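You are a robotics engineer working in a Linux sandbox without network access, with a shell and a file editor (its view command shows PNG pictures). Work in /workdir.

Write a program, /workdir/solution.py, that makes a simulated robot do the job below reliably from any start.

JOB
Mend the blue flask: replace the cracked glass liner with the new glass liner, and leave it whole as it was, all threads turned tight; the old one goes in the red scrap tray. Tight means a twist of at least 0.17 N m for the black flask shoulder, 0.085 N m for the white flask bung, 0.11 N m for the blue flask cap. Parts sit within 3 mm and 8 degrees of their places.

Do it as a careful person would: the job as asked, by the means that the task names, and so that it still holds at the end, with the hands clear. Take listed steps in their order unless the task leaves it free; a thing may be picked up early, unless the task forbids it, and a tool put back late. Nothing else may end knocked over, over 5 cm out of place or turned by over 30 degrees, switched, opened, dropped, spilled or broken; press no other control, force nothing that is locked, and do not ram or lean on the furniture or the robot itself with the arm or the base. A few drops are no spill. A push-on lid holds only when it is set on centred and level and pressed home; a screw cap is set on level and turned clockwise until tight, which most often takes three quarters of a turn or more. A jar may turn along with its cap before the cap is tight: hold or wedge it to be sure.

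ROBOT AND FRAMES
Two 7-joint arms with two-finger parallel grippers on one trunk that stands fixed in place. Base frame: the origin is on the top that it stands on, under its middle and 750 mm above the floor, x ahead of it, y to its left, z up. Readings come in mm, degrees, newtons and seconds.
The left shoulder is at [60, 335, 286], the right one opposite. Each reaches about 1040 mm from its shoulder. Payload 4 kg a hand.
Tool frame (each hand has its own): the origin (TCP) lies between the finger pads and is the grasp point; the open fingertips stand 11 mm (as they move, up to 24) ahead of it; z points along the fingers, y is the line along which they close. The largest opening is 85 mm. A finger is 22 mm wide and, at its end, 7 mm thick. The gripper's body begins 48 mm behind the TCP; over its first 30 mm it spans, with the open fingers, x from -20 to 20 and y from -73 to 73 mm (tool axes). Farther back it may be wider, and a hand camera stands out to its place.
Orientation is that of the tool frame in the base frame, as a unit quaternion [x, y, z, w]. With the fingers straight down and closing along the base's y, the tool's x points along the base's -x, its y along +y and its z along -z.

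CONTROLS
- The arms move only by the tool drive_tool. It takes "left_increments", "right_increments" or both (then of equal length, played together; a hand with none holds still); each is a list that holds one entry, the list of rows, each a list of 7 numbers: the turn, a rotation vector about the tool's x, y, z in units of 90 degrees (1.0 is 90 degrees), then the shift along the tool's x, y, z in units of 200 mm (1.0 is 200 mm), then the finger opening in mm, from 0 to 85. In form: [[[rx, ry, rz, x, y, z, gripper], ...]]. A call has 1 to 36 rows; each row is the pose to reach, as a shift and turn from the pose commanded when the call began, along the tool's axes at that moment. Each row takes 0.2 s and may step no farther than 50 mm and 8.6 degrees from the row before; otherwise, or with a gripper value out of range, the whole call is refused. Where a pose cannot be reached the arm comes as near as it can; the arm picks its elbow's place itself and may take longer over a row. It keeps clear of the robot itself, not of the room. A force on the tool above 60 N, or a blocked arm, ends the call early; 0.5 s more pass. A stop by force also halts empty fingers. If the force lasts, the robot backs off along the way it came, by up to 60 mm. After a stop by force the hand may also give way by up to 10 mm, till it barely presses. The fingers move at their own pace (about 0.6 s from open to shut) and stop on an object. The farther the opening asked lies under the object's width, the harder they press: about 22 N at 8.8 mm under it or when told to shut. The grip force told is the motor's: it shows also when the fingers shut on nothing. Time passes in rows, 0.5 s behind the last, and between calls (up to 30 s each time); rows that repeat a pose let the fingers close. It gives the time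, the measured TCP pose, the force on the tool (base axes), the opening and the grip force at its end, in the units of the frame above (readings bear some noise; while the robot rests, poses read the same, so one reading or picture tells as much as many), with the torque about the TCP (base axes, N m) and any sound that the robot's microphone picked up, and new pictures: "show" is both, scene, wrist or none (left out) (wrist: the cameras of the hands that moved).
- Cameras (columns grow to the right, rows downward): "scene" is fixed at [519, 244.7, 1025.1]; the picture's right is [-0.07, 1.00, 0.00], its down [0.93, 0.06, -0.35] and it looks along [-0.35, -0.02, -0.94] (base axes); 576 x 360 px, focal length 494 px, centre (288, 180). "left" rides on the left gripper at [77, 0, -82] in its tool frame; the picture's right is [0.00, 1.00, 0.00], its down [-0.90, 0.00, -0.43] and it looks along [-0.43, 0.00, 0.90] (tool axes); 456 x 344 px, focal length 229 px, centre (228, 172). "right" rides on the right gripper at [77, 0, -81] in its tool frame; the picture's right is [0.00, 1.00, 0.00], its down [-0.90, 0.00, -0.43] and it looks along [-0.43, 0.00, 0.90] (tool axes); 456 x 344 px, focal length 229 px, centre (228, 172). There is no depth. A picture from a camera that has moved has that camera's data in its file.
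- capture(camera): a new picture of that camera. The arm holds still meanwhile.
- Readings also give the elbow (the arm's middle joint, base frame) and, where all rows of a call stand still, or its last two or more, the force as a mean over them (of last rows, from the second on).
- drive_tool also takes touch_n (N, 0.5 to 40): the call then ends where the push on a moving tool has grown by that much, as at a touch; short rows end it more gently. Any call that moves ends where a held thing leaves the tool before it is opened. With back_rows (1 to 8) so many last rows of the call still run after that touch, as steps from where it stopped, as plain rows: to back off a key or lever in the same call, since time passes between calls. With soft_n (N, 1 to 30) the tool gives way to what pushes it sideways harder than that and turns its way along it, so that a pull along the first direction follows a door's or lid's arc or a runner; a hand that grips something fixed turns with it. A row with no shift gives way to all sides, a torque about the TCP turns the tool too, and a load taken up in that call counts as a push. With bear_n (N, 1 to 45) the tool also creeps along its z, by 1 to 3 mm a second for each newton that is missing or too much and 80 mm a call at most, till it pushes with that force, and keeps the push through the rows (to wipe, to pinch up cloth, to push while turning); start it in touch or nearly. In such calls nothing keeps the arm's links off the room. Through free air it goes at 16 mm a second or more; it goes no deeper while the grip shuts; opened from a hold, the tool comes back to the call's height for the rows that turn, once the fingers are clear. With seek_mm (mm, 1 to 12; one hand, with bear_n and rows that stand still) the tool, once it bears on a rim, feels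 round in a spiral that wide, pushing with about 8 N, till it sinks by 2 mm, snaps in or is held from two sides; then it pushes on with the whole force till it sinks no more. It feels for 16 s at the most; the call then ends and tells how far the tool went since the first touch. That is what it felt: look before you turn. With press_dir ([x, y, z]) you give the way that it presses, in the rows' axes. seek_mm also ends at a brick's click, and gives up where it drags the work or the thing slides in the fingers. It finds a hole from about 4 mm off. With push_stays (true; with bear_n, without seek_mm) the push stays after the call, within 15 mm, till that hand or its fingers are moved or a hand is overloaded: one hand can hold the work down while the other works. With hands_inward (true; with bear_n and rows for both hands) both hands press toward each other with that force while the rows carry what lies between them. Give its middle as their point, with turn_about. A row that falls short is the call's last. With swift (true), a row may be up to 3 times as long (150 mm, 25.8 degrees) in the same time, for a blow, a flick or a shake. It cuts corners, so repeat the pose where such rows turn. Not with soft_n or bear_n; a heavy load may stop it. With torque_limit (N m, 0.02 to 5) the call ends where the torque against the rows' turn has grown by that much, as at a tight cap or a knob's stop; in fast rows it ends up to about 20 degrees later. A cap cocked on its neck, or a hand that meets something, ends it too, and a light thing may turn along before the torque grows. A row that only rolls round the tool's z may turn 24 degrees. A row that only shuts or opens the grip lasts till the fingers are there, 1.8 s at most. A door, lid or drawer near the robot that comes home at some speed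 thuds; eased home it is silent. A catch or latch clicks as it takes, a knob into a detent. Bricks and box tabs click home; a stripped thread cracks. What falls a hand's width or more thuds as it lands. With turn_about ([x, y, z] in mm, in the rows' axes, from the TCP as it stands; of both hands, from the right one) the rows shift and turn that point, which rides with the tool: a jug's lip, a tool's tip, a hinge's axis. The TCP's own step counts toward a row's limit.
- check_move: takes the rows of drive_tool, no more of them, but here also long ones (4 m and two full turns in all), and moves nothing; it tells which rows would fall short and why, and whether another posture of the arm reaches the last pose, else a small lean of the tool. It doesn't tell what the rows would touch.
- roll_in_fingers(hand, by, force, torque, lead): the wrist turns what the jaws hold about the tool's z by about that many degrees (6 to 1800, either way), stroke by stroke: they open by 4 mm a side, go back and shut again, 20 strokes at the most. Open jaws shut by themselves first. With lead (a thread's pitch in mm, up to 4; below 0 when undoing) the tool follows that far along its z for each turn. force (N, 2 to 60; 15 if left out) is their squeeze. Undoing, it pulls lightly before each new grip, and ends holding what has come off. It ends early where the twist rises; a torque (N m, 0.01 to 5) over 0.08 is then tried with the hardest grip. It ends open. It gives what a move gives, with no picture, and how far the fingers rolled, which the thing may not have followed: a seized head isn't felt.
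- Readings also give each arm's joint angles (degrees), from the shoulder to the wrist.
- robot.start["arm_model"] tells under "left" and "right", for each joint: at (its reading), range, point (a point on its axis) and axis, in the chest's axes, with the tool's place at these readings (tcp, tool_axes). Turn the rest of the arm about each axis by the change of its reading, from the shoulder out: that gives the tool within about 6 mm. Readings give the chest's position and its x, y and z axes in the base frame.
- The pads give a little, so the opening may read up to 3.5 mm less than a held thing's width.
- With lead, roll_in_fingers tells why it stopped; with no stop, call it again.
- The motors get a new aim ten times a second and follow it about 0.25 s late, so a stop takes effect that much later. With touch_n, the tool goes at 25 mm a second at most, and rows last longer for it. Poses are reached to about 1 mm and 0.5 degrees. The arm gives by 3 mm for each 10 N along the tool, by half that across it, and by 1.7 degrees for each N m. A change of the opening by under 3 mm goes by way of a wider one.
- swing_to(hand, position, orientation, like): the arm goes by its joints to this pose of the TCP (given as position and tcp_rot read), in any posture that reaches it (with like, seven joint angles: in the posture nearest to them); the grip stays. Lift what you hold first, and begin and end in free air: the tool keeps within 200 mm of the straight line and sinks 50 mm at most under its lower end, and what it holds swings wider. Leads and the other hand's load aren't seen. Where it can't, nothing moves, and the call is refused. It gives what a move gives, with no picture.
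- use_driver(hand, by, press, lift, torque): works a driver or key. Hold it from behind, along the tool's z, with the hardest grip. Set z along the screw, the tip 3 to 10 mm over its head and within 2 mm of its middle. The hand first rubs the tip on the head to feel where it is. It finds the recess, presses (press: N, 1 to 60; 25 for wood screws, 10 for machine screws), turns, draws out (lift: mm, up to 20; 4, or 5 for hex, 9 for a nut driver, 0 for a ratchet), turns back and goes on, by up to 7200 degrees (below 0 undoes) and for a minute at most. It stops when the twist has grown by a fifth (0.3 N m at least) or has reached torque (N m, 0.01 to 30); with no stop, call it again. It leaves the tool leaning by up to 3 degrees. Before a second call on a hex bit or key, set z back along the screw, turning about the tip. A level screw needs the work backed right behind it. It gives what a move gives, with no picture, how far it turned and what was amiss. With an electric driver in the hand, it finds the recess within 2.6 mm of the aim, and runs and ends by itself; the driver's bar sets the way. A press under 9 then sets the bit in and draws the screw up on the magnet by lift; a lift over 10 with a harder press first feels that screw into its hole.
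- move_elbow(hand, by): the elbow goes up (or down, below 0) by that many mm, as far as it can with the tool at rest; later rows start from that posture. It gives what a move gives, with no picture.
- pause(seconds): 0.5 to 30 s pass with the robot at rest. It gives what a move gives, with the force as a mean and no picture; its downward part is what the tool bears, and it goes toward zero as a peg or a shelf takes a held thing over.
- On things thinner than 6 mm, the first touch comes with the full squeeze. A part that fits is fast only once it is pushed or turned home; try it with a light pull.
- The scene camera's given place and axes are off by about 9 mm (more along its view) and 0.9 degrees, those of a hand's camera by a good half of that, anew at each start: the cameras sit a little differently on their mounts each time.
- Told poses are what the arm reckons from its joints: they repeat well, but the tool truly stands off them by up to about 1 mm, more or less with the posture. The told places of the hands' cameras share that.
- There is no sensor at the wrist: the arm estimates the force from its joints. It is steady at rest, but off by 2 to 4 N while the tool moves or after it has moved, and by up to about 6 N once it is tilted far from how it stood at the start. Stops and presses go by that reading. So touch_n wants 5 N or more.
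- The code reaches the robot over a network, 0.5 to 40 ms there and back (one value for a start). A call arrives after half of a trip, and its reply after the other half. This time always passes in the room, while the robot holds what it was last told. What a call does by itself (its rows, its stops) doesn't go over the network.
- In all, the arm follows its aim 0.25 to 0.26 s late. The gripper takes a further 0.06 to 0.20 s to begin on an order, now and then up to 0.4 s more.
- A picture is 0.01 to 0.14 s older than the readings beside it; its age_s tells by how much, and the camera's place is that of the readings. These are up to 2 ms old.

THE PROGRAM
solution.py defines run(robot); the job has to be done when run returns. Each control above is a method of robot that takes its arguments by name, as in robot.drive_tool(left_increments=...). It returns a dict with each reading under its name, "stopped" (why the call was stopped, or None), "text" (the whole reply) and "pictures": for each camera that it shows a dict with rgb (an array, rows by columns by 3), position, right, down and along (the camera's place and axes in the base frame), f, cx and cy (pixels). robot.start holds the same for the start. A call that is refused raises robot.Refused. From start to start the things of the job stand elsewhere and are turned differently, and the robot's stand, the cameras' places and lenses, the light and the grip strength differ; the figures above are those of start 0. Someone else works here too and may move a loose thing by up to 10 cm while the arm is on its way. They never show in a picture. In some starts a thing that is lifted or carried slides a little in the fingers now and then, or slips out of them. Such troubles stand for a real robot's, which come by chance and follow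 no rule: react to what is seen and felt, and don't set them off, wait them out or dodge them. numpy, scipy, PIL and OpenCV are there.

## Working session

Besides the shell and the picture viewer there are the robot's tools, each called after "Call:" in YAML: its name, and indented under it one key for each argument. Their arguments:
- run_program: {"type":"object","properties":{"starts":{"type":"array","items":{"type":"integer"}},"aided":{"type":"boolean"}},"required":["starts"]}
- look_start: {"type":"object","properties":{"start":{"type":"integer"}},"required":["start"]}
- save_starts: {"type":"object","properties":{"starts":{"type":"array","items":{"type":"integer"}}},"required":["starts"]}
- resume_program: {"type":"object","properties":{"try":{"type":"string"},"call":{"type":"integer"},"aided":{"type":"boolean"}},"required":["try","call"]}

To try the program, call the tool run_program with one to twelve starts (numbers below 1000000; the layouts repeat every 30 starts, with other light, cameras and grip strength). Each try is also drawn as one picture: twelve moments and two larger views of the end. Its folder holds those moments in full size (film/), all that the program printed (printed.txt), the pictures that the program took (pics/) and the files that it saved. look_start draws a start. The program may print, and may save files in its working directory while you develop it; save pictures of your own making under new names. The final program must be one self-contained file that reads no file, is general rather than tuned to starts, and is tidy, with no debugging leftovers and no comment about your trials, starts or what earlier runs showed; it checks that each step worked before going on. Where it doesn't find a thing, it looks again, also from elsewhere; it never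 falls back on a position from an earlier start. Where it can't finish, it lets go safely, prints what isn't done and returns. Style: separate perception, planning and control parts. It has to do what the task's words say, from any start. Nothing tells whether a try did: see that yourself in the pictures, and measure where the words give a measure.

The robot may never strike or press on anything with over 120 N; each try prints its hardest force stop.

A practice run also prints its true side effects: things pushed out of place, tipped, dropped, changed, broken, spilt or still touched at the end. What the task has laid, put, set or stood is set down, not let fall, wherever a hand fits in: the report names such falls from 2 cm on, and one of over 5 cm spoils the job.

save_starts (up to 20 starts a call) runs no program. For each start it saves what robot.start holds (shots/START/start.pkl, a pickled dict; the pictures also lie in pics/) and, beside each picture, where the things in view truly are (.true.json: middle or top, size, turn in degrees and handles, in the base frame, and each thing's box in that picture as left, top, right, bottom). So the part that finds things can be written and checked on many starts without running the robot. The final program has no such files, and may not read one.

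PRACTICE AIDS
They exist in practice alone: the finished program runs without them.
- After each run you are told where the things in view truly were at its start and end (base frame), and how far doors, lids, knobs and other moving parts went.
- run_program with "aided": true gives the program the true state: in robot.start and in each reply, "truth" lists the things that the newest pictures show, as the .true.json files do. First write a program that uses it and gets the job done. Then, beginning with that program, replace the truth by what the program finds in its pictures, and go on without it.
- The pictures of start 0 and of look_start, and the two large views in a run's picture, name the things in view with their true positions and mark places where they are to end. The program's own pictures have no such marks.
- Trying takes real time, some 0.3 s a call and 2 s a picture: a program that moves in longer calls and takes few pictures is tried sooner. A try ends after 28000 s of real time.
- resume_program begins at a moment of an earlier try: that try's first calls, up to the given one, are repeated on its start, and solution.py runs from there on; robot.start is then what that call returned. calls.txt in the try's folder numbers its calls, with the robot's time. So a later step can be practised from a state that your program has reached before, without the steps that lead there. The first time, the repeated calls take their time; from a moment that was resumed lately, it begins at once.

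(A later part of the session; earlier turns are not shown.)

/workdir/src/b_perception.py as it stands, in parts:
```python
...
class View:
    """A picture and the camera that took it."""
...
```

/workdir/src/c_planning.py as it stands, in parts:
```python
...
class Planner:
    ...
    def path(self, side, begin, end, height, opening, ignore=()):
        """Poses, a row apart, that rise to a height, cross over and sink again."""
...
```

```bash
cd /workdir && cat tools/lay.py tools/base.py tools/e7.py tools/e8.py; python3 tools/lay.py; cat shots/0/pics/000_scene.true.json | head -c 3500; ls runs/030_start20/pics runs/028_start22/pics
```

```text
import json, glob, pickle, numpy as np
for s in range(30):
    T = {}
    for f in glob.glob(f'shots/{s}/pics/*.true.json'):
        for t in json.load(open(f))['things']: T[t['name']] = t
    d = pickle.load(open(f'shots/{s}/start.pkl','rb'))
    def xy(k):
        for n,t in T.items():
            if k in n: return np.array(t.get('centre', t.get('top'))[:2]), t['yaw']
        return None, None
    f,_ = xy('flask cap'); n,_ = xy('new glass'); t,ty = xy('scrap tray'); l,ly = xy('flask leaflet'); fe,_ = xy('feeder')
    def dd(p): return '  -  /  -  ' if p is None else 'L%4.0f/R%4.0f' % (np.hypot(p[0]-60,p[1]-335), np.hypot(p[0]-60,p[1]+335))
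    print(s, 'F',f,dd(f),' N',n,dd(n),' T',t,ty,dd(t),' leaf',l,ly,' feed',fe, 'hands', np.round(d['left_position']), np.round(d['right_position']))
import math, pickle
import numpy as np
from scipy.spatial.transform import Rotation as Rot
from PIL import Image
DOWN = np.diag([-1.0, 1.0, -1.0])
def rz(d): return Rot.from_euler('z', d, degrees=True).as_matrix()
def down(yaw=0, pitch=0):
    return rz(yaw) @ Rot.from_euler('y', -pitch, degrees=True).as_matrix() @ DOWN
SEEN = {}
QUIET = True
MUTE = {'move'}
class Arm:
    def __init__(s, robot, hand):
        s.robot, s.hand, s.r = robot, hand, robot.start
        s.grip = 0.0 if s.r[hand+'_grasp_force'] > 5 else min(85.0, s.r[hand+'_grip_width'])
    @property
    def p(s): return np.array(s.r[s.hand+'_position'], float)
    @property
    def R(s): return Rot.from_quat(s.r[s.hand+'_tcp_rot']).as_matrix()
    def log(s, tag):
        if QUIET and tag.split()[0] in MUTE and not s.r['stopped']: return
        r, h = s.r, s.hand
        yaw = math.degrees(math.atan2(-s.R[1,0], -s.R[0,0]))
        print(f"[{r['time']:.1f}] {tag} {h} p={r[h+'_position']} yaw={yaw:.1f} F={r[h+'_wrist_force']} T={r[h+'_wrist_torque']} w={r[h+'_grip_width']} g={r[h+'_grasp_force']} q7={r[h+'_joint angles'][6]} " + (f" STOP={r['stopped'][:90]}" if r['stopped'] else ''))
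        keys = ('time','left_','right_','chest','pictures','stopped')
        extra = [l for l in r['text'].splitlines() if not l.startswith(keys) and 'joints allow' not in l]
        if extra: print('    >>', ' | '.join(extra))
    def rows(s, p, R, step=40, turn=8, grip=None, hold=0):
        g = s.grip if grip is None else grip
        d = s.R.T @ (np.asarray(p, float) - s.p)
        w = Rot.from_matrix(s.R.T @ R).as_rotvec(degrees=True)
        n = max(1, math.ceil(np.linalg.norm(d)/step), math.ceil(np.linalg.norm(w)/turn))
        rows = [[*(w*k/n/90), *(d*k/n/200), g] for k in range(1, n+1)]
        return [[float(v) for v in r] for r in rows + [rows[-1]]*hold]
    def drive(s, rows, tag='drive', **kw):
        s.r = s.robot.drive_tool(**{s.hand+'_increments': [rows]}, **kw)
        s.grip = rows[-1][6]
        s.log(tag); return s.r
    def move(s, p, R=None, step=40, turn=8, grip=None, hold=0, **kw):
        R = s.R if R is None else R
        for _ in range(4):
            rows = s.rows(p, R, step, turn, grip, hold)
            s.drive(rows[:36], 'move', **kw)
            if len(rows) <= 36 or s.r['stopped']: break
        if not s.r['stopped'] and np.linalg.norm(s.p - p) > 4:
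            s.log('SHORT'); raise SystemExit('short')
        return s.r
    def setgrip(s, g, n=1):
        return s.drive([[0,0,0,0,0,0,float(g)]]*n, 'grip')
    def roll(s, **kw):
        s.r = s.robot.roll_in_fingers(hand=s.hand, **kw); s.log(f'roll {kw}')
        s.grip = 0.0 if s.r[s.hand+'_grasp_force'] > 5 else min(85.0, s.r[s.hand+'_grip_width'])
        return s.r
    def snap(s, name=None, cam=None):
        r = s.robot.capture(camera=cam or s.hand)
        if r.get('truth'):
            for t in r['truth']:
                key = str({k:v for k,v in t.items() if k!='box'})
                if SEEN.get(t['name']) != key and 'leaflet' not in t['name']:
                    SEEN[t['name']] = key; print('      ', ' '.join(str(v) for k,v in t.items() if k!='box'))
        return r['pictures'][cam or s.hand]
    def turn(s, deg, step=10, dz=0, grip=None, **kw):
        n = max(1, math.ceil(abs(deg)/step)); g = s.grip if grip is None else grip
        rows = [[0,0,deg*k/n/90,0,0,dz*k/n/200,float(g)] for k in range(1,n+1)]
        return s.drive(rows, f'turn {deg} {kw}', **kw)
    def bear(s, n, rows=3, **kw):
        return s.drive([[0,0,0,0,0,0,float(s.grip)]]*rows, f'bear {n}', bear_n=n, **kw)
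    def pause(s, t=1.0):
        s.r = s.robot.pause(seconds=t); s.log('pause'); return s.r
    def swing(s, p, R, like=None):
        kw = {} if like is None else {'like': [float(v) for v in like]}
        s.r = s.robot.swing_to(hand=s.hand, position=[float(v) for v in p], orientation=[float(v) for v in Rot.from_matrix(R).as_quat()], **kw)
        s.log('swing'); print('    q', s.r[s.hand+'_joint angles']); return s.r
def side(az, pitch):
    # tool pointing from azimuth az toward the axis, pitched down; camera on top
    return down(az+180, 90-pitch) @ rz(180)

def yaw_of(a): return math.degrees(math.atan2(-a.R[1,0], -a.R[0,0]))
def spin(a, p, yaw, step=20, **kw):
    # pure roll to an absolute yaw (no wrap), then settle on p
    d = yaw - yaw_of(a)
    if abs(d) > 1: a.turn(-d, step=step, **kw)
    a.move(p, down(yaw))
def tr(r, *keys):
    out = []
    for k in keys:
        for t in r.get('truth', []):
            if k in t['name'] and 'centre' in t: out.append(f"{k}:{[int(v) for v in t['centre']]} y{t['yaw']:.0f} t{t['tilt']}")
    return '  '.join(out)
def peek(a, *keys):
    print('      ', tr(a.robot.capture(camera=a.hand), *keys))
_drive = Arm.drive; CALLS = [0]
def _guarded(s, *a, **k):
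    CALLS[0] += 1
    if CALLS[0] > 250: raise SystemExit('call budget')
    return _drive(s, *a, **k)
Arm.drive = _guarded
def put(a, p, zlo, open_, R=None, n=5):
    a.move([p[0],p[1],p[2]+8], R, step=25); a.move([p[0],p[1],p[2]+8], R)
    a.move([p[0],p[1],zlo], R, step=2, touch_n=n); a.setgrip(open_)
MUTE |= {'grip', 'drive', 'pause'}
def run(robot):
    a = Arm(robot, 'right'); b = Arm(robot, 'left')
    F = np.array([175,-99.7,0.]); R = down(-30)
    b.move([340,200,450], down(0)); b.move([300,560,420], down(30))
    a.setgrip(46); a.move(F+[0,0,165], R, step=20)
    z0 = 159.5
    def go(P, z, g, tag='', n=1, hold=0, pic=False, keys=('green','liner'), **kw):
        d = a.R.T @ (np.array([P[0],P[1],z])-a.p)/200
        rows = [[0,0,0,*(d*min(k,n)/n),g] for k in range(1,n+hold+1)]
        a.r = robot.drive_tool(right_increments=[[[float(v) for v in r] for r in rows]], show='wrist' if pic else 'none', **kw); a.grip = g
        print(f"   {tag} p={a.p} w={a.r['right_grip_width']} g={a.r['right_grasp_force']} F={a.r['right_wrist_force']} {a.r['stopped'][:60] if a.r['stopped'] else ''}", tr(a.r,*keys) if pic else '')
    def at(P, z, step=40): a.move([P[0],P[1],z], R, step=step)
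    a.move(F+[0,0,z0], R); a.move(F+[0,0,z0], R); a.setgrip(34.5)
    go(F, 178, 34.5, n=2); go(F, 191, 34.5, n=1, hold=1)
    go(F, 191, 0, 'shut', hold=3); go(F, 191, 0, 'shut', hold=1, pic=True)
    go(F, 215, 0, 'up', n=2, hold=10, pic=True)
    G = [290,-65]; at(G, 215); at(G, 35); go(G, 20, 0, 'touch', n=8, touch_n=5, pic=True); zg = a.p[2]
    go(G, zg, 46, 'open', hold=2, pic=True); at(G, 215)
    at(F, 215); at(F, 167); go(F, 167, 0, 'liner', hold=3); go(F, 305, 0, 'lift', n=8, pic=True)
    T = [215,142]; at(T, 305); at(T, 165); go(T, 148, 0, 'touch', n=8, touch_n=5, pic=True)
    go(T, a.p[2], 60, 'open', hold=2); go(T, 260, 60, 'up', n=4, pic=True)
    N = [223,-239]; at(N, 260); at(N, 151); go(N, 151, 0, 'new', hold=3, pic=True); go(N, 305, 0, 'lift', n=8, pic=True)
    at(F, 305); at(F, 292); go(F, 270, 0, 'enter', n=8, touch_n=6, pic=True, keys=('case','new'))
    if a.r['stopped']: return
    go(F, 160, 0, 'down', n=24, touch_n=6, pic=True, keys=('case','new'))
    go(F, a.p[2], 50, 'open', hold=2); go(F, 215, 50, 'up', n=2, pic=True, keys=('case','new'))
    at(G, 215); at(G, 35); go(G, 25, 50, 'at green', n=2); go(G, 25, 0, 'shut', hold=3, pic=True)
    at(G, 215); at(F, 215); at(F, 196); go(F, 191.5, 0, 'over', n=2, pic=True)
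    go(F, 191.5, 37.5, 'open', hold=2, pic=True); go(F, 162, 37.5, 'down', n=8, touch_n=6, pic=True)
    go(F, a.p[2], 50, 'open', hold=2); go(F, 215, 50, 'up', n=2, pic=True)
    Y = [300,-130]; K = ('green','yellow','orange')
    at(Y, 215); at(Y, 35); go(Y, 24, 50, n=2); go(Y, 24, 0, 'yellow', hold=3, pic=True, keys=K)
    at(Y, 215); at(F, 215); at(F, 196); go(F, 160, 0, 'on', n=14, touch_n=6, pic=True, keys=K)
    go(F, a.p[2], 50, 'open', hold=2); go(F, 240, 80, 'up', n=3, pic=True, keys=K)
MUTE |= {'grip', 'pause'}
def run(robot):
    a = Arm(robot, 'right')
    F = np.array([175,-99.7,0.]); R = down(-10); K = ('cap','shoulder','case')
    def at(P, z, step=40): a.move([P[0],P[1],z], R, step=step)
    U = [291,17]
    a.setgrip(80); at(F, 240); at(U, 240); at(U, 49); at(U, 49); a.setgrip(0); at(U, 235); at(F, 235); at(F, 200); at(F, 200)
    peek(a, *K)
    a.move([F[0],F[1],165], R, step=4, touch_n=8); a.log('touch'); peek(a, *K)
    for k in range(7):
        n = 8 if k < 2 else 40
        if k == 2: a.bear(40)
        a.turn(150, step=15, bear_n=n, torque_limit=0.28); st = a.r['stopped']; peek(a, *K)
        a.setgrip(76); spin(a, [F[0],F[1],max(169, a.p[2])], -10); a.setgrip(0)
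        if k >= 2: a.bear(40)
        if st and k > 3: break
    a.setgrip(80); at(F, 240); peek(a, *K)
0 F [175. 350.] L 116/R 695  N [202. 464.] L 192/R 812  T [153.  47.] 103.0 L 303/R 393  leaf None None  feed None hands [465. 546. 348.] [459.  24. 374.]
1 F [125.  50.] L 292/R 390  N [ 76. -71.] L 406/R 264  T [250. 355.] -124.0 L 191/R 716  leaf [391. -32.] -97.0  feed [196. 580.] hands [403. 487. 374.] [376.   1. 315.]
2 F [ 175. -100.] L 450/R 262  N [ 298. -289.] L 668/R 242  T [119. 154.] -95.0 L 190/R 493  leaf [ 468. -111.] -92.0  feed None hands [376.  -2. 440.] [ 351. -415.  444.]
3 F [ 175. -200.] L 547/R 177  N [ 282. -441.] L 807/R 246  T [225.  83.] -127.0 L 301/R 449  leaf [ 477. -283.] -92.0  feed None hands [369. -74. 336.] [ 462. -500.  364.]
4 F [175. 350.] L 116/R 695  N [237. 519.] L 255/R 872  T [257.  94.] 79.0 L 311/R 472  leaf None None  feed None hands [377. 501. 393.] [374.  42. 338.]
5 F [ 175. -200.] L 547/R 177  N [ 279. -484.] L 848/R 265  T None None   -  /  -    leaf [478. -88.] -104.0  feed None hands [376.  -5. 445.] [ 326. -499.  420.]
6 F [125.  50.] L 292/R 390  N [  60. -207.] L 542/R 128  T [239. 333.] -98.0 L 179/R 692  leaf [471.  49.] -91.0  feed [196. 580.] hands [436. 451. 381.] [376.  24. 339.]
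7 F [ 175. -100.] L 450/R 262  N [ 313. -210.] L 601/R 282  T [233. 151.] -62.0 L 253/R 516  leaf [513.   5.] -92.0  feed None hands [460.  17. 362.] [ 426. -460.  404.]
8 F [175. 650.] L 335/R 992  N [ 58. 685.] L 350/R1020  T [270. 355.] 115.0 L 211/R 721  leaf [-104.  533.] 89.0  feed [104. 120.] hands [ 62. 677. 441.] [374.  42. 315.]
9 F [175. -50.] L 402/R 307  N [113. 182.] L 162/R 520  T [ 256. -294.] 93.0 L 659/R 200  leaf None None  feed None hands [456.  65. 387.] [ 373. -270.  374.]
10 F [ 175. -100.] L 450/R 262  N [ 280. -276.] L 649/R 228  T [273. 212.] -93.0 L 246/R 587  leaf [ 500. -170.] -90.0  feed None hands [459.  22. 386.] [ 401. -368.  353.]
11 F [ 175. -100.] L 450/R 262  N [ 268. -238.] L 610/R 230  T [191. 103.] -126.0 L 266/R 457  leaf [ 463. -118.] -101.0  feed None hands [375. -31. 445.] [ 426. -461.  385.]
12 F [175.  50.] L 307/R 402  N [183. -84.] L 437/R 280  T [216. 249.] -87.0 L 178/R 604  leaf [473. 161.] -84.0  feed [246. 580.] hands [450. 436. 383.] [371. -54. 422.]
13 F [175. -50.] L 402/R 307  N [273. -43.] L 434/R 361  T [249. 138.] -115.0 L 273/R 509  leaf [485.  18.] -95.0  feed None hands [351. 136. 392.] [ 408. -214.  368.]
14 F [ 175. -100.] L 450/R 262  N [  98. -224.] L 560/R 117  T [174. 122.] -125.0 L 242/R 471  leaf [426. -77.] -94.0  feed None hands [376.   5. 446.] [ 436. -451.  406.]
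15 F [ 175. -100.] L 450/R 262  N [ 259. -111.] L 488/R 300  T [145. 129.] -94.0 L 223/R 472  leaf [435.  21.] -82.0  feed None hands [376. -16. 445.] [ 410. -474.  358.]
16 F [ 175. -200.] L 547/R 177  N [ 169. -334.] L 678/R 109  T None None   -  /  -    leaf [ 458. -183.] -107.0  feed None hands [374. -44. 444.] [ 424. -462.  360.]
17 F [175. 350.] L 116/R 695  N [308. 428.] L 265/R 802  T [227. 129.] 59.0 L 265/R 493  leaf None None  feed [ 104. -180.] hands [390. 430. 365.] [375.  29. 315.]
18 F [175. 650.] L 335/R 992  N [ 60. 584.] L 249/R 919  T [219. 431.] 96.0 L 186/R 782  leaf [-107.  697.] 83.0  feed None hands [ 62. 676. 393.] [369.  74. 406.]
19 F [ 175. -200.] L 547/R 177  N [ 146. -118.] L 461/R 233  T [178.  60.] -114.0 L 299/R 412  leaf [ 442. -258.] -82.0  feed None hands [376. -17. 445.] [ 295. -456.  436.]
20 F [ 175. -300.] L 645/R 120  N [  56. -545.] L 880/R 210  T [ 174. -104.] -87.0 L 454/R 258  leaf [ 451. -307.] -91.0  feed None hands [459. -23. 406.] [ 406. -530.  389.]
21 F [ 175. -200.] L 547/R 177  N [ 293. -365.] L 738/R 235  T [166. 108.] -92.0 L 251/R 456  leaf [ 508. -164.] -87.0  feed None hands [373. -51. 445.] [ 430. -466.  380.]
22 F [ 175. -100.] L 450/R 262  N [ 223. -239.] L 597/R 189  T [215. 142.] -63.0 L 248/R 502  leaf [ 481. -115.] -81.0  feed None hands [376.  -8. 445.] [ 405. -362.  345.]
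23 F [ 175. -200.] L 547/R 177  N [ 298. -244.] L 626/R 255  T [171. 117.] -117.0 L 245/R 465  leaf [ 511. -174.] -92.0  feed None hands [459. -27. 374.] [ 344. -502.  437.]
24 F [175. 350.] L 116/R 695  N [238. 526.] L 261/R 879  T [180.  58.] 65.0 L 302/R 411  leaf None None  feed None hands [346. 523. 361.] [456.  55. 372.]
25 F [ 175. -200.] L 547/R 177  N [ 205. -431.] L 780/R 174  T [204. 118.] -75.0 L 260/R 475  leaf [ 450. -281.] -110.0  feed None hands [374. -39. 444.] [ 328. -504.  384.]
26 F [175. 650.] L 335/R 992  N [ 94. 620.] L 287/R 956  T [223. 370.] 74.0 L 167/R 724  leaf [-59. 731.] 92.0  feed [104. 120.] hands [ 62. 677. 403.] [372.  57. 391.]
27 F [ 175. -100.] L 450/R 262  N [ 316. -321.] L 704/R 256  T [159. 146.] -88.0 L 213/R 491  leaf [ 517. -116.] -89.0  feed None hands [460. -12. 382.] [ 372. -504.  402.]
28 F [175.   0.] L 354/R 354  N [ 227. -150.] L 513/R 249  T [182. 181.] -95.0 L 196/R 530  leaf [484. -61.] -99.0  feed None hands [353. 129. 408.] [ 361. -106.  374.]
29 F [175.   0.] L 354/R 354  N [ 232. -264.] L 623/R 186  T [209. 212.] -87.0 L 193/R 567  leaf [475.  27.] -83.0  feed None hands [360. 110. 382.] [ 408. -212.  340.]
{"time_s": 0.0, "things": [{"name": "new glass liner", "centre": [202.0, 464.0, 75.0], "size": [53.0, 53.0, 150.0], "yaw": -29.0, "tilt": 0, "foot_top_z": [0.0, 150.0], "box": [382, 182, 418, 223]}, {"name": "black flask shoulder", "centre": [175.0, 350.0, 146.0], "size": [64.0, 64.0, 52.0], "yaw": 90.0, "tilt": 0, "foot_top_z": [120.0, 173.0], "box": [331, 169, 364, 194]}, {"name": "blue flask cap", "centre": [175.0, 350.0, 171.0], "size": [60.0, 60.0, 48.0], "yaw": 90.0, "tilt": 0, "foot_top_z": [147.0, 195.0], "box": [333, 150, 368, 188]}, {"name": "scrap tray", "top": [153.0, 47.0, 4.0], "size": [194.0, 134.0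], "yaw": 103.0}]}runs/028_start22/pics:
108_right.json
108_right.png
109_right.json
109_right.png
113_right.json
113_right.png
114_right.json
114_right.png
120_right.json
120_right.png
124_right.json
124_right.png
126_right.json
126_right.png
130_right.json
130_right.png
131_right.json
131_right.png
135_right.json
135_right.png
136_right.json
136_right.png
139_right.json
139_right.png
143_right.json
143_right.png
148_right.json
148_right.png
149_right.json
149_right.png
150_right.json
150_right.png
152_right.json
152_right.png
157_right.json
157_right.png
161_right.json
161_right.png
164_right.json
164_right.png

runs/030_start20/pics:
000_left.json
000_left.png
000_right.json
000_right.png
000_scene.json
000_scene.png
005_scene.json
005_scene.png
008_right.json
008_right.png
011_right.json
011_right.png
013_right.json
013_right.png
016_right.json
016_right.png
019_right.json
019_right.png
021_right.json
021_right.png
027_left.json
027_left.png
030_left.json
030_left.png
032_left.json
032_left.png
035_left.json
035_left.png
038_left.json
038_left.png
041_left.json
041_left.png
```

View /workdir/start0/pics/000_scene.png

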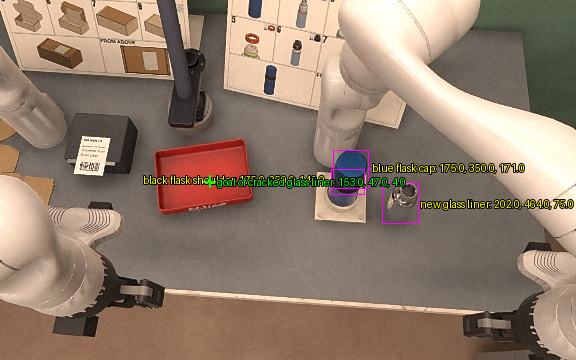

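```bash
cd /workdir && cat tools/mont.py; python3 tools/mont.py view/a.png 4 1 runs/030_start20/pics/0[0-4][1-9]_[lr]*.png runs/030_start20/pics/030_left.png; python3 tools/mont.py view/b.png 4 1 $(ls runs/030_start1/pics/*_[lr]*.png | grep -v 000_); ls runs/030_start1 runs/030_start1/pics; cat runs/030_start1/pics/005_scene.json
```

```text
import sys
from PIL import Image, ImageDraw
# usage: mont.py out cols scale [crop=x0,y0,x1,y1] files...
out, cols, sc = sys.argv[1], int(sys.argv[2]), float(sys.argv[3]); fs = sys.argv[4:]
crop=None
if fs[0].startswith('crop='): crop=tuple(map(int,fs[0][5:].split(','))); fs=fs[1:]
ims=[]
for f in fs:
    im=Image.open(f).convert('RGB')
    if crop: im=im.crop(crop)
    im=im.resize((int(im.width*sc),int(im.height*sc)),Image.LANCZOS)
    ImageDraw.Draw(im).text((3,3),'/'.join(f.split('/')[-3::2]),fill=(255,255,0)); ims.append(im)
w=max(i.width for i in ims); h=max(i.height for i in ims)
M=Image.new('RGB',(w*cols,h*((len(ims)+cols-1)//cols)))
for i,im in enumerate(ims): M.paste(im,((i%cols)*w,(i//cols)*h))
M.save(out)
runs/030_start1:
calls.txt
film
film.png
pics
printed.txt
solution.py

runs/030_start1/pics:
000_left.json
000_left.png
000_right.json
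000_right.png
000_scene.json
000_scene.png
006_scene.json
006_scene.png
011_left.json
011_left.png
015_left.json
015_left.png
018_left.json
018_left.png
020_left.json
020_left.png
023_left.json
023_left.png
025_left.json
025_left.png
031_right.json
031_right.png
033_right.json
033_right.png
036_right.json
036_right.png
038_right.json
038_right.png
041_right.json
041_right.png
043_right.json
043_right.pngcat: runs/030_start1/pics/005_scene.json: No such file or directory
```

View /workdir/view/a.png

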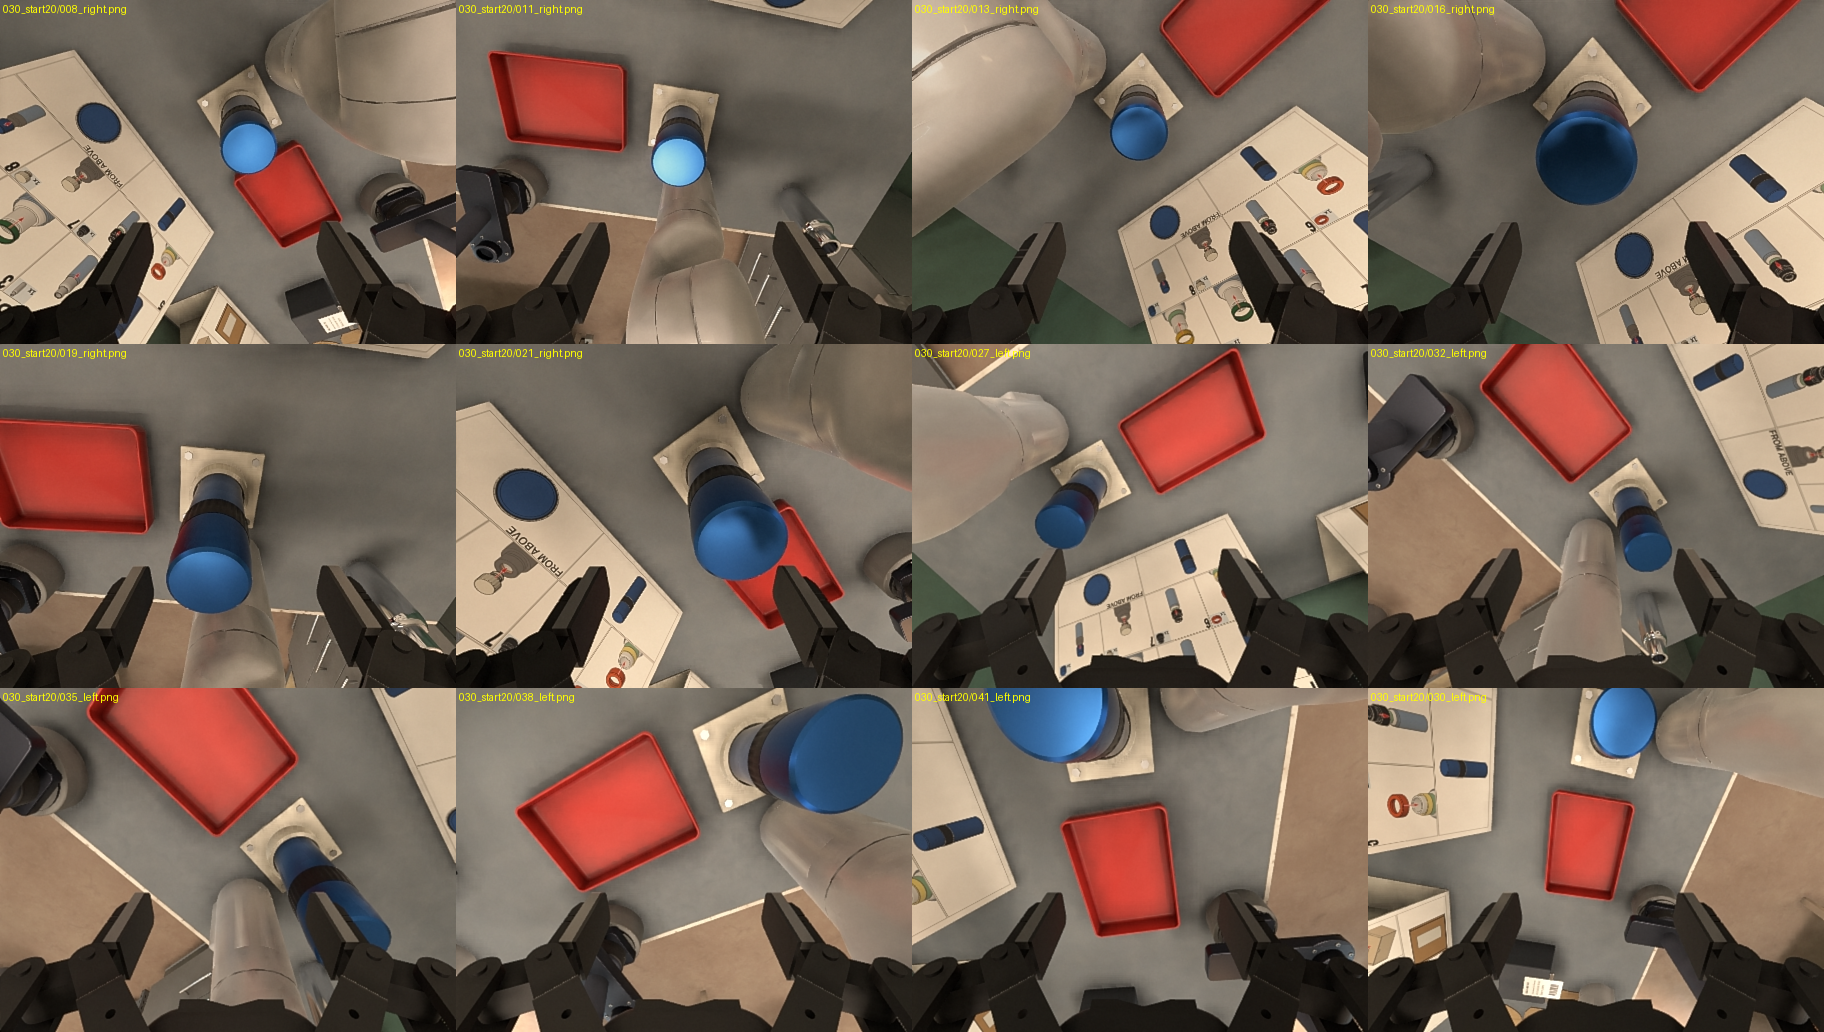

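View /workdir/view/b.png

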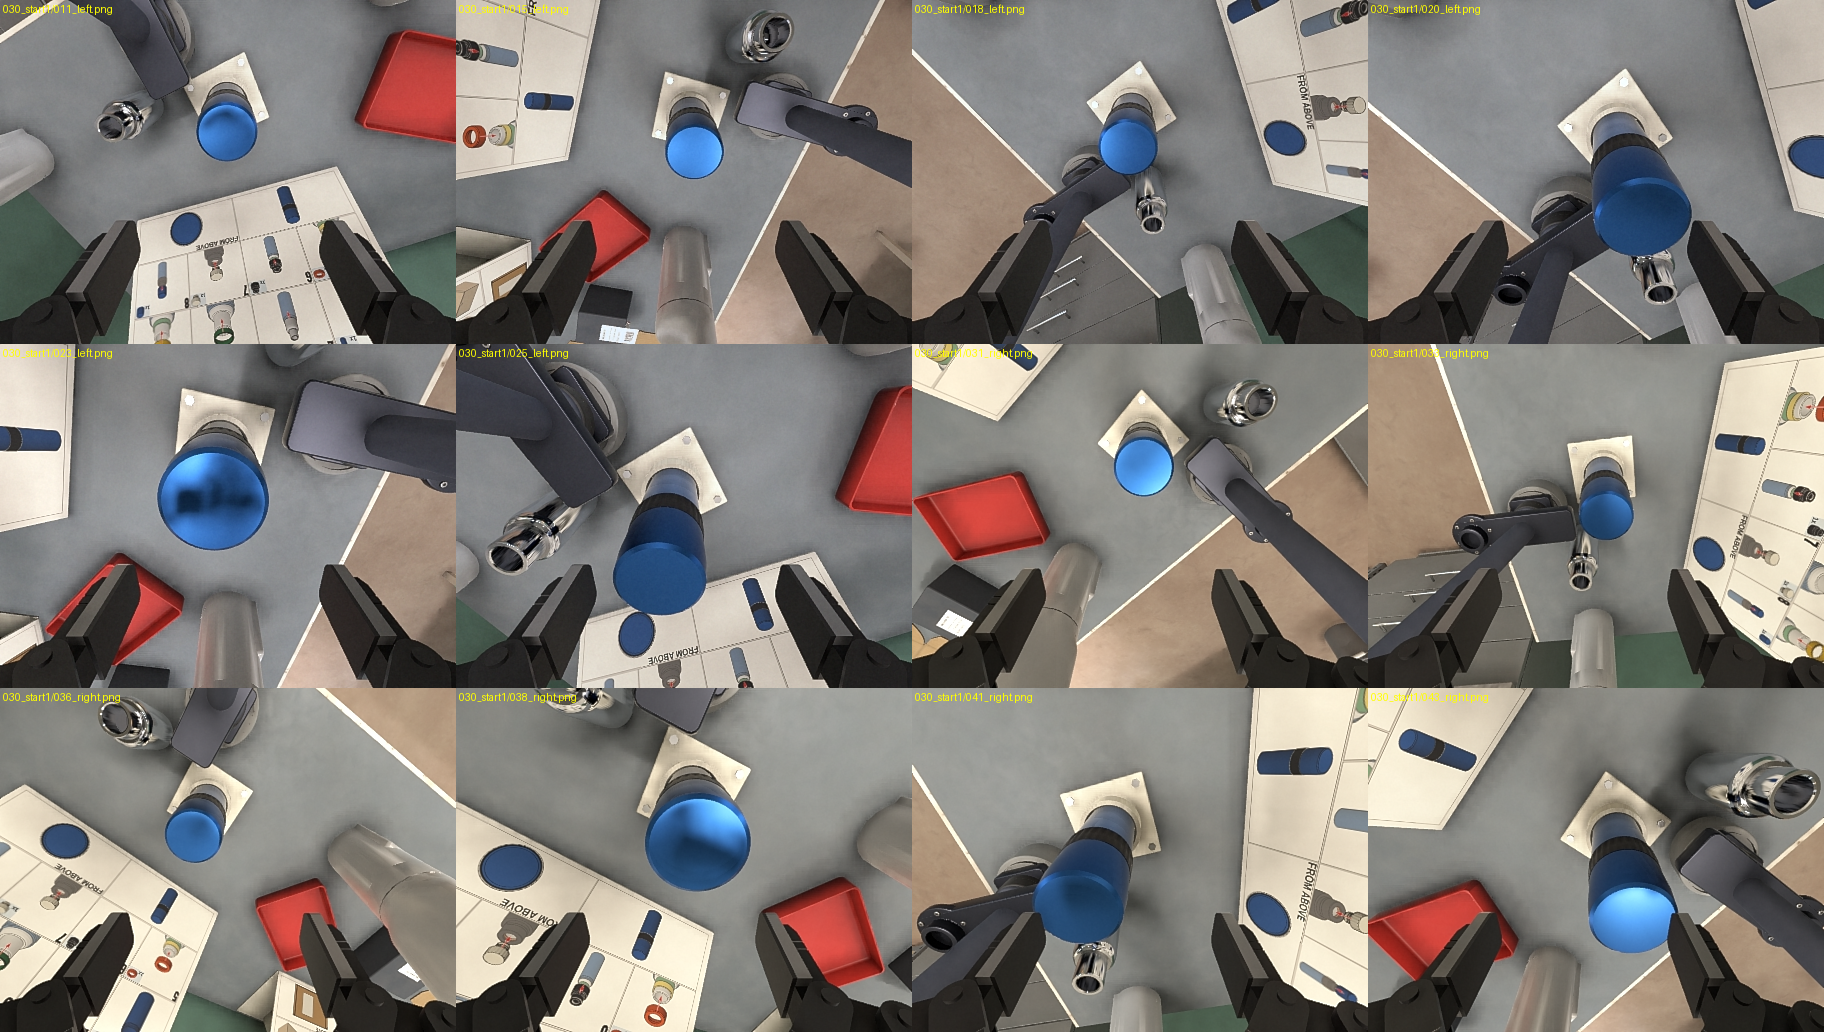

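```bash
cd /workdir && python3 tools/mont.py view/a.png 4 1 $(ls runs/028_start22/pics/*_right.png | head -12); ls runs/02[2-7]_start22/pics/*.png | wc -l; ls runs/004_start22/pics/*.png runs/017_start22/pics/*.png runs/016_start22/pics/*.png; python3 tools/mont.py view/b.png 4 1 $(ls runs/02[5-7]_start22/pics/*_right.png | head -12)
```

```text
70
runs/004_start22/pics/000_left.png
runs/004_start22/pics/000_right.png
runs/004_start22/pics/000_scene.png
runs/004_start22/pics/003_right.png
runs/004_start22/pics/005_right.png
runs/004_start22/pics/008_right.png
runs/004_start22/pics/010_right.png
runs/004_start22/pics/012_right.png
runs/004_start22/pics/014_right.png
runs/004_start22/pics/016_right.png
runs/004_start22/pics/020_right.png
runs/004_start22/pics/022_right.png
runs/016_start22/pics/000_left.png
runs/016_start22/pics/000_right.png
runs/016_start22/pics/000_scene.png
runs/016_start22/pics/011_right.png
runs/016_start22/pics/014_right.png
runs/016_start22/pics/016_right.png
runs/016_start22/pics/018_right.png
runs/016_start22/pics/020_right.png
runs/016_start22/pics/029_right.png
runs/016_start22/pics/037_right.png
runs/016_start22/pics/044_right.png
runs/016_start22/pics/052_right.png
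runs/016_start22/pics/059_right.png
runs/016_start22/pics/062_right.png
runs/016_start22/pics/064_right.png
runs/017_start22/pics/073_right.png
runs/017_start22/pics/080_right.png
runs/017_start22/pics/082_right.png
runs/017_start22/pics/084_right.png
runs/017_start22/pics/090_right.png
runs/017_start22/pics/093_right.png
runs/017_start22/pics/095_right.png
runs/017_start22/pics/101_right.png
runs/017_start22/pics/103_right.png
```

View /workdir/view/a.png

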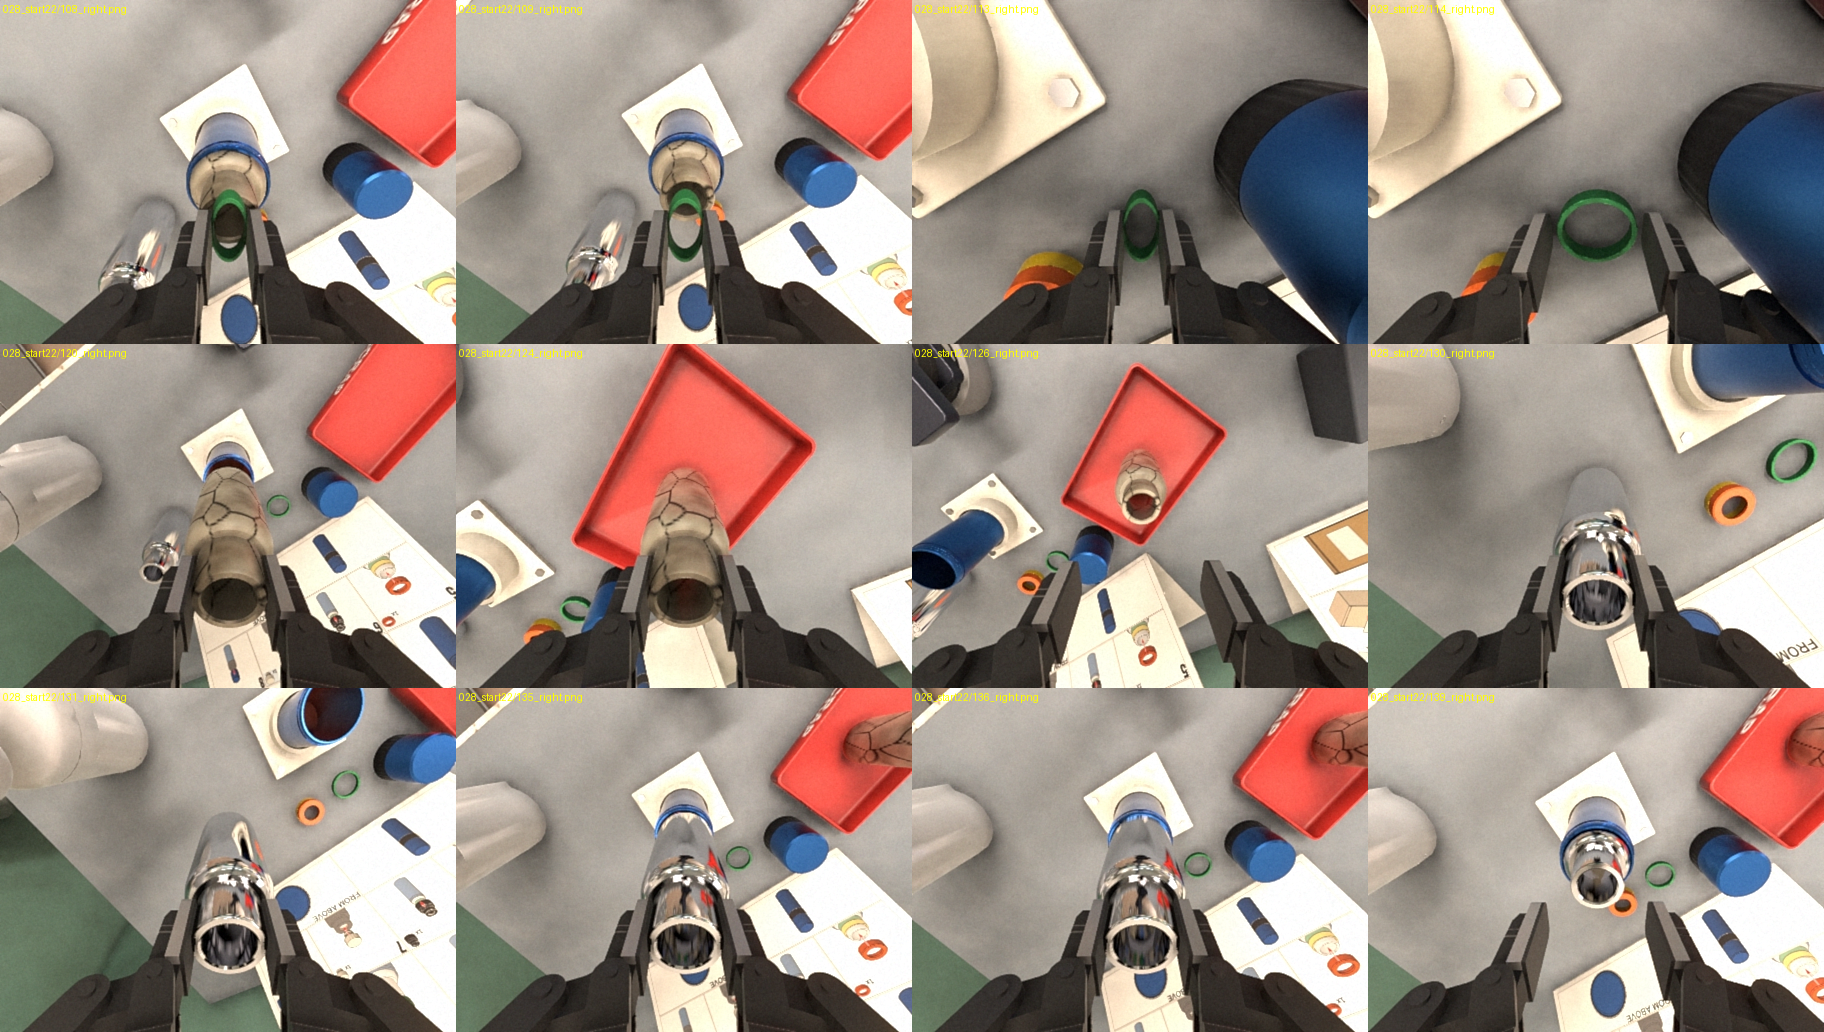

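```bash
cd /workdir && cat > tools/crops.py <<'E'
import json,glob,numpy as np
from PIL import Image, ImageDraw
ims=[]
for s in range(30):
    T=json.load(open(f'shots/{s}/pics/000_scene.true.json'))['things']
    im=Image.open(f'shots/{s}/pics/000_scene.png').convert('RGB')
    b=[t['box'] for t in T if 'new glass' in t['name']]
    if b:
        b=b[0]; cx,cy=(b[0]+b[2])//2,(b[1]+b[3])//2
        c=im.crop((cx-32,cy-32,cx+32,cy+32)).resize((192,192),Image.BICUBIC)
    else: c=Image.new('RGB',(192,192))
    ImageDraw.Draw(c).text((2,2),str(s),fill=(255,255,0)); ims.append(c)
M=Image.new('RGB',(192*10,192*3))
for i,c in enumerate(ims): M.paste(c,((i%10)*192,(i//10)*192))
M.save('view/a.png')
E
python3 tools/crops.py; python3 -c "
import pickle; d=pickle.load(open('shots/0/start.pkl','rb')); print({k:(v if k!='rgb' else v.shape) for k,v in d['pictures']['scene'].items()})"; cat runs/030_start1/pics/006_scene.json;  cat runs/030_start1/pics/011_left.json; tail -30 runs/030_start1/printed.txt | cut -c1-200
```

```text
{'position': array([ 519. ,  244.7, 1025.1]), 'right': array([-0.0678,  0.9977,  0.    ]), 'down': array([ 0.9347,  0.0635, -0.3497]), 'along': array([-0.3489, -0.0237, -0.9369]), 'f': 494.5, 'cx': 288.0, 'cy': 180.0, 'age_s': 0.078, 'rgb': (360, 576, 3)}
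{"position": [-310.7, -504.8, 649.8], "right": [0.7905, -0.6124, 0.0], "down": [-0.2984, -0.3852, -0.8733], "along": [0.5348, 0.6903, -0.4872], "f": 492.6, "cx": 288.0, "cy": 180.0, "age_s": 0.091}{"position": [66.5, 78.3, 411.7], "right": [0.4214, 0.9068, -0.0018], "down": [0.8172, -0.3789, 0.4343], "along": [0.3932, -0.1845, -0.9007], "f": 229.3, "cx": 228.0, "cy": 172.0, "age_s": 0.022}[5.1] drive left n=22 p=[322.3, 513.3, 449.9] q=[-2, 0, 34, 80, 0, 100, 1] w=85.3 
[10.8] drive right n=26 p=[333.2, -403.5, 435.5] q=[14, -5, 26, 87, 2, 97, 26] w=85.3 
[12.8] drive right n=7 p=[321.7, -514.2, 450.9] q=[1, 1, 38, 80, -1, 100, 1] w=85.3 
left high [Pose(point=array([136.,  46., 330.]), yaw=np.float64(-385.01836742760906), lean=0.0), Pose(point=array([136.,  46., 330.]), yaw=np.float64(-255.01836742760906), lean=0.0), Pose(point=array(
[18.2] drive left n=24 p=[229.0, 173.0, 369.4] q=[45, -11, 2, 105, 0, 87, 86] w=85.3 
[20.9] drive left n=11 p=[135.5, 44.9, 330.3] q=[63, -1, -11, 104, 0, 78, 131] w=85.3 
[21.7] drive left n=1 p=[136.5, 46.5, 329.6] q=[63, -2, -11, 104, 0, 77, 131] w=85.3 
[26.1] drive left n=19 p=[136.9, 46.9, 329.6] q=[58, -1, -16, 104, 0, 78, 0] w=85.3 
[26.8] drive left n=1 p=[136.5, 46.1, 329.7] q=[58, -2, -16, 104, 0, 77, 2] w=85.3 
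[31.2] drive left n=19 p=[136.2, 46.2, 329.6] q=[53, -2, -20, 104, -1, 77, -129] w=85.3 
flask [112.  76.] 0.40794733
[32.6] drive left n=3 p=[111.5, 75.6, 229.9] q=[55, 0, -23, 123, 0, 58, -129] w=85.3 
[37.0] drive left n=19 p=[111.6, 75.3, 229.7] q=[54, 0, -24, 123, 0, 58, 1] w=85.3 
[41.4] drive left n=19 p=[111.6, 75.6, 229.7] q=[53, 0, -25, 123, -1, 58, 132] w=85.3 
[47.6] drive left n=28 p=[289.1, 355.5, 422.3] q=[8, -12, 11, 96, 2, 96, 45] w=85.3 
[50.4] drive left n=11 p=[324.1, 513.5, 446.8] q=[-12, 1, 24, 80, -1, 100, 1] w=85.3 
right high [Pose(point=array([112.,  76., 330.]), yaw=np.float64(-227.29863939174027), lean=0.0), Pose(point=array([112.,  76., 330.]), yaw=np.float64(-97.29863939174027), lean=0.0), Pose(point=array(
[55.2] drive right n=17 p=[112.5, 76.0, 330.1] q=[56, 17, -36, 86, 10, 81, -140] w=85.3 
[59.6] drive right n=19 p=[112.4, 75.8, 330.6] q=[39, 26, -66, 85, 24, 84, -23] w=85.3 
[64.7] drive right n=19 p=[111.8, 76.5, 330.3] q=[37, 48, -101, 84, 48, 102, 83] w=85.3 
flask [160.  52.] 0.40564167
[66.2] drive right n=3 p=[160.0, 51.9, 229.9] q=[28, 54, -97, 101, 54, 90, 75] w=85.3 
[70.6] drive right n=19 p=[159.5, 51.8, 230.4] q=[31, 31, -66, 100, 30, 69, -30] w=85.3 
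[75.0] drive right n=19 p=[159.9, 52.1, 230.7] q=[51, 20, -32, 101, 12, 63, -142] w=85.3 
[79.5] drive right n=19 p=[320.8, -514.2, 450.5] q=[-3, 1, 34, 80, 0, 100, 1] w=85.3 
```

View /workdir/view/a.png

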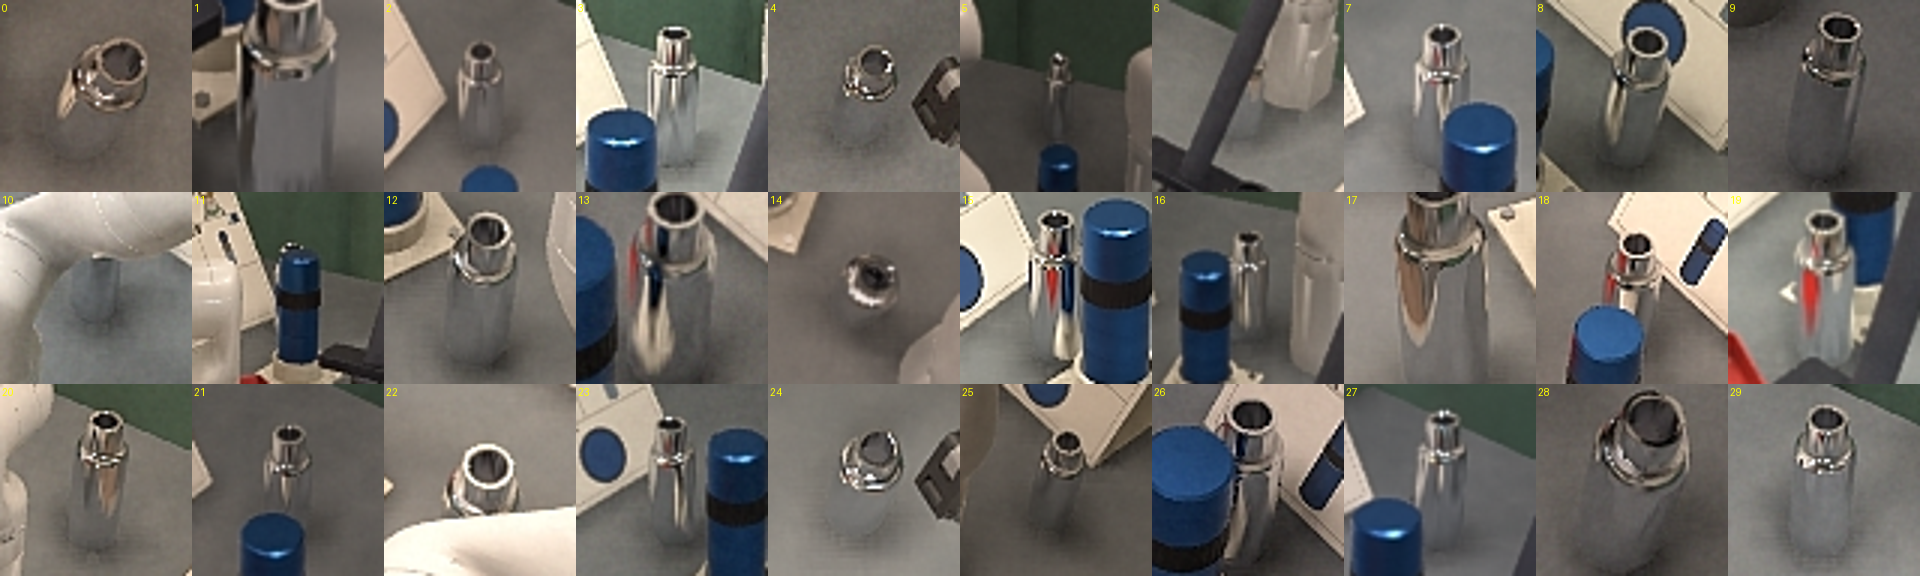

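```bash
cd /workdir && cat > tools/off.py <<'E'
"""offline helpers"""
import json,glob,pickle,re,sys,os
import numpy as np
from PIL import Image, ImageDraw
exec(''.join(open(f'/workdir/src/{n}').read() for n in ('a_base.py','b_perception.py','c_planning.py')))
def load(png, lens=None):
    d=json.load(open(png[:-4]+'.json')); d['rgb']=np.array(Image.open(png).convert('RGB'))
    v=View(d,lens); v.name=png; return v
def truth(s):
    T={}
    for f in glob.glob(f'/workdir/shots/{s%30}/pics/*.true.json'):
        for t in json.load(open(f))['things']: T[t['name']]=t
    return T
def txy(s,key):
    for n,t in truth(s).items():
        if key in n: return np.array(t.get('centre',t.get('top'))[:2])
def overlay(view, pts, scale=3, colour=(255,255,0), im=None):
    im=im or Image.fromarray(view.rgb.astype(np.uint8)).resize((view.rgb.shape[1]*scale,view.rgb.shape[0]*scale),Image.BICUBIC)
    d=ImageDraw.Draw(im)
    for u,v in (np.asarray(pts)+.5)*scale:
        if np.isfinite(u): d.ellipse((u-1,v-1,u+1,v+1),fill=colour)
    return im
def montage(ims,cols,out):
    w=max(i.width for i in ims); h=max(i.height for i in ims)
    M=Image.new('RGB',(w*cols,h*((len(ims)+cols-1)//cols)))
    for i,im in enumerate(ims): M.paste(im,((i%cols)*w,(i//cols)*h))
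    M.save(out)
E
python3 - <<'E'
import sys; sys.path.insert(0,'/workdir/tools')
from off import *
# colour samples of the rings etc.
v=load('/workdir/runs/028_start22/pics/130_right.png')
for n,(x,y) in dict(orange=(1712-1368,503-344),orange2=(1740-1368,520-344),yellow=(1718-1368,487-344),green=(1772-1368,462-344),green2=(1800-1368,441-344),bench=(100,150)).items(): print(n,v.rgb[y,x])
v=load('/workdir/runs/028_start22/pics/114_right.png')
for n,(x,y) in dict(green=(1597-1368,195),green2=(1597-1368,252),g3=(1562-1368,225),mat=(10,320)).items(): print(n,v.rgb[y,x])
v=load('/workdir/runs/028_start22/pics/131_right.png'); print('wall',v.rgb[230,20])
E
python3 tools/mont.py view/a.png 3 1.4 runs/016_start22/pics/0{59,62,64}_right.png runs/017_start22/pics/0{73,80,84}_right.png runs/028_start22/pics/{150,152,157,161,164,143}_right.png
```

```text
orange [143.  54.  18.]
orange2 [251. 174. 110.]
yellow [168. 126.  33.]
green [ 89. 153.  94.]
green2 [122. 197. 124.]
bench [126. 120. 109.]
green [34. 70. 39.]
green2 [22. 48. 27.]
g3 [50. 92. 52.]
mat [160. 152. 142.]
wall [101. 121.  98.]
```

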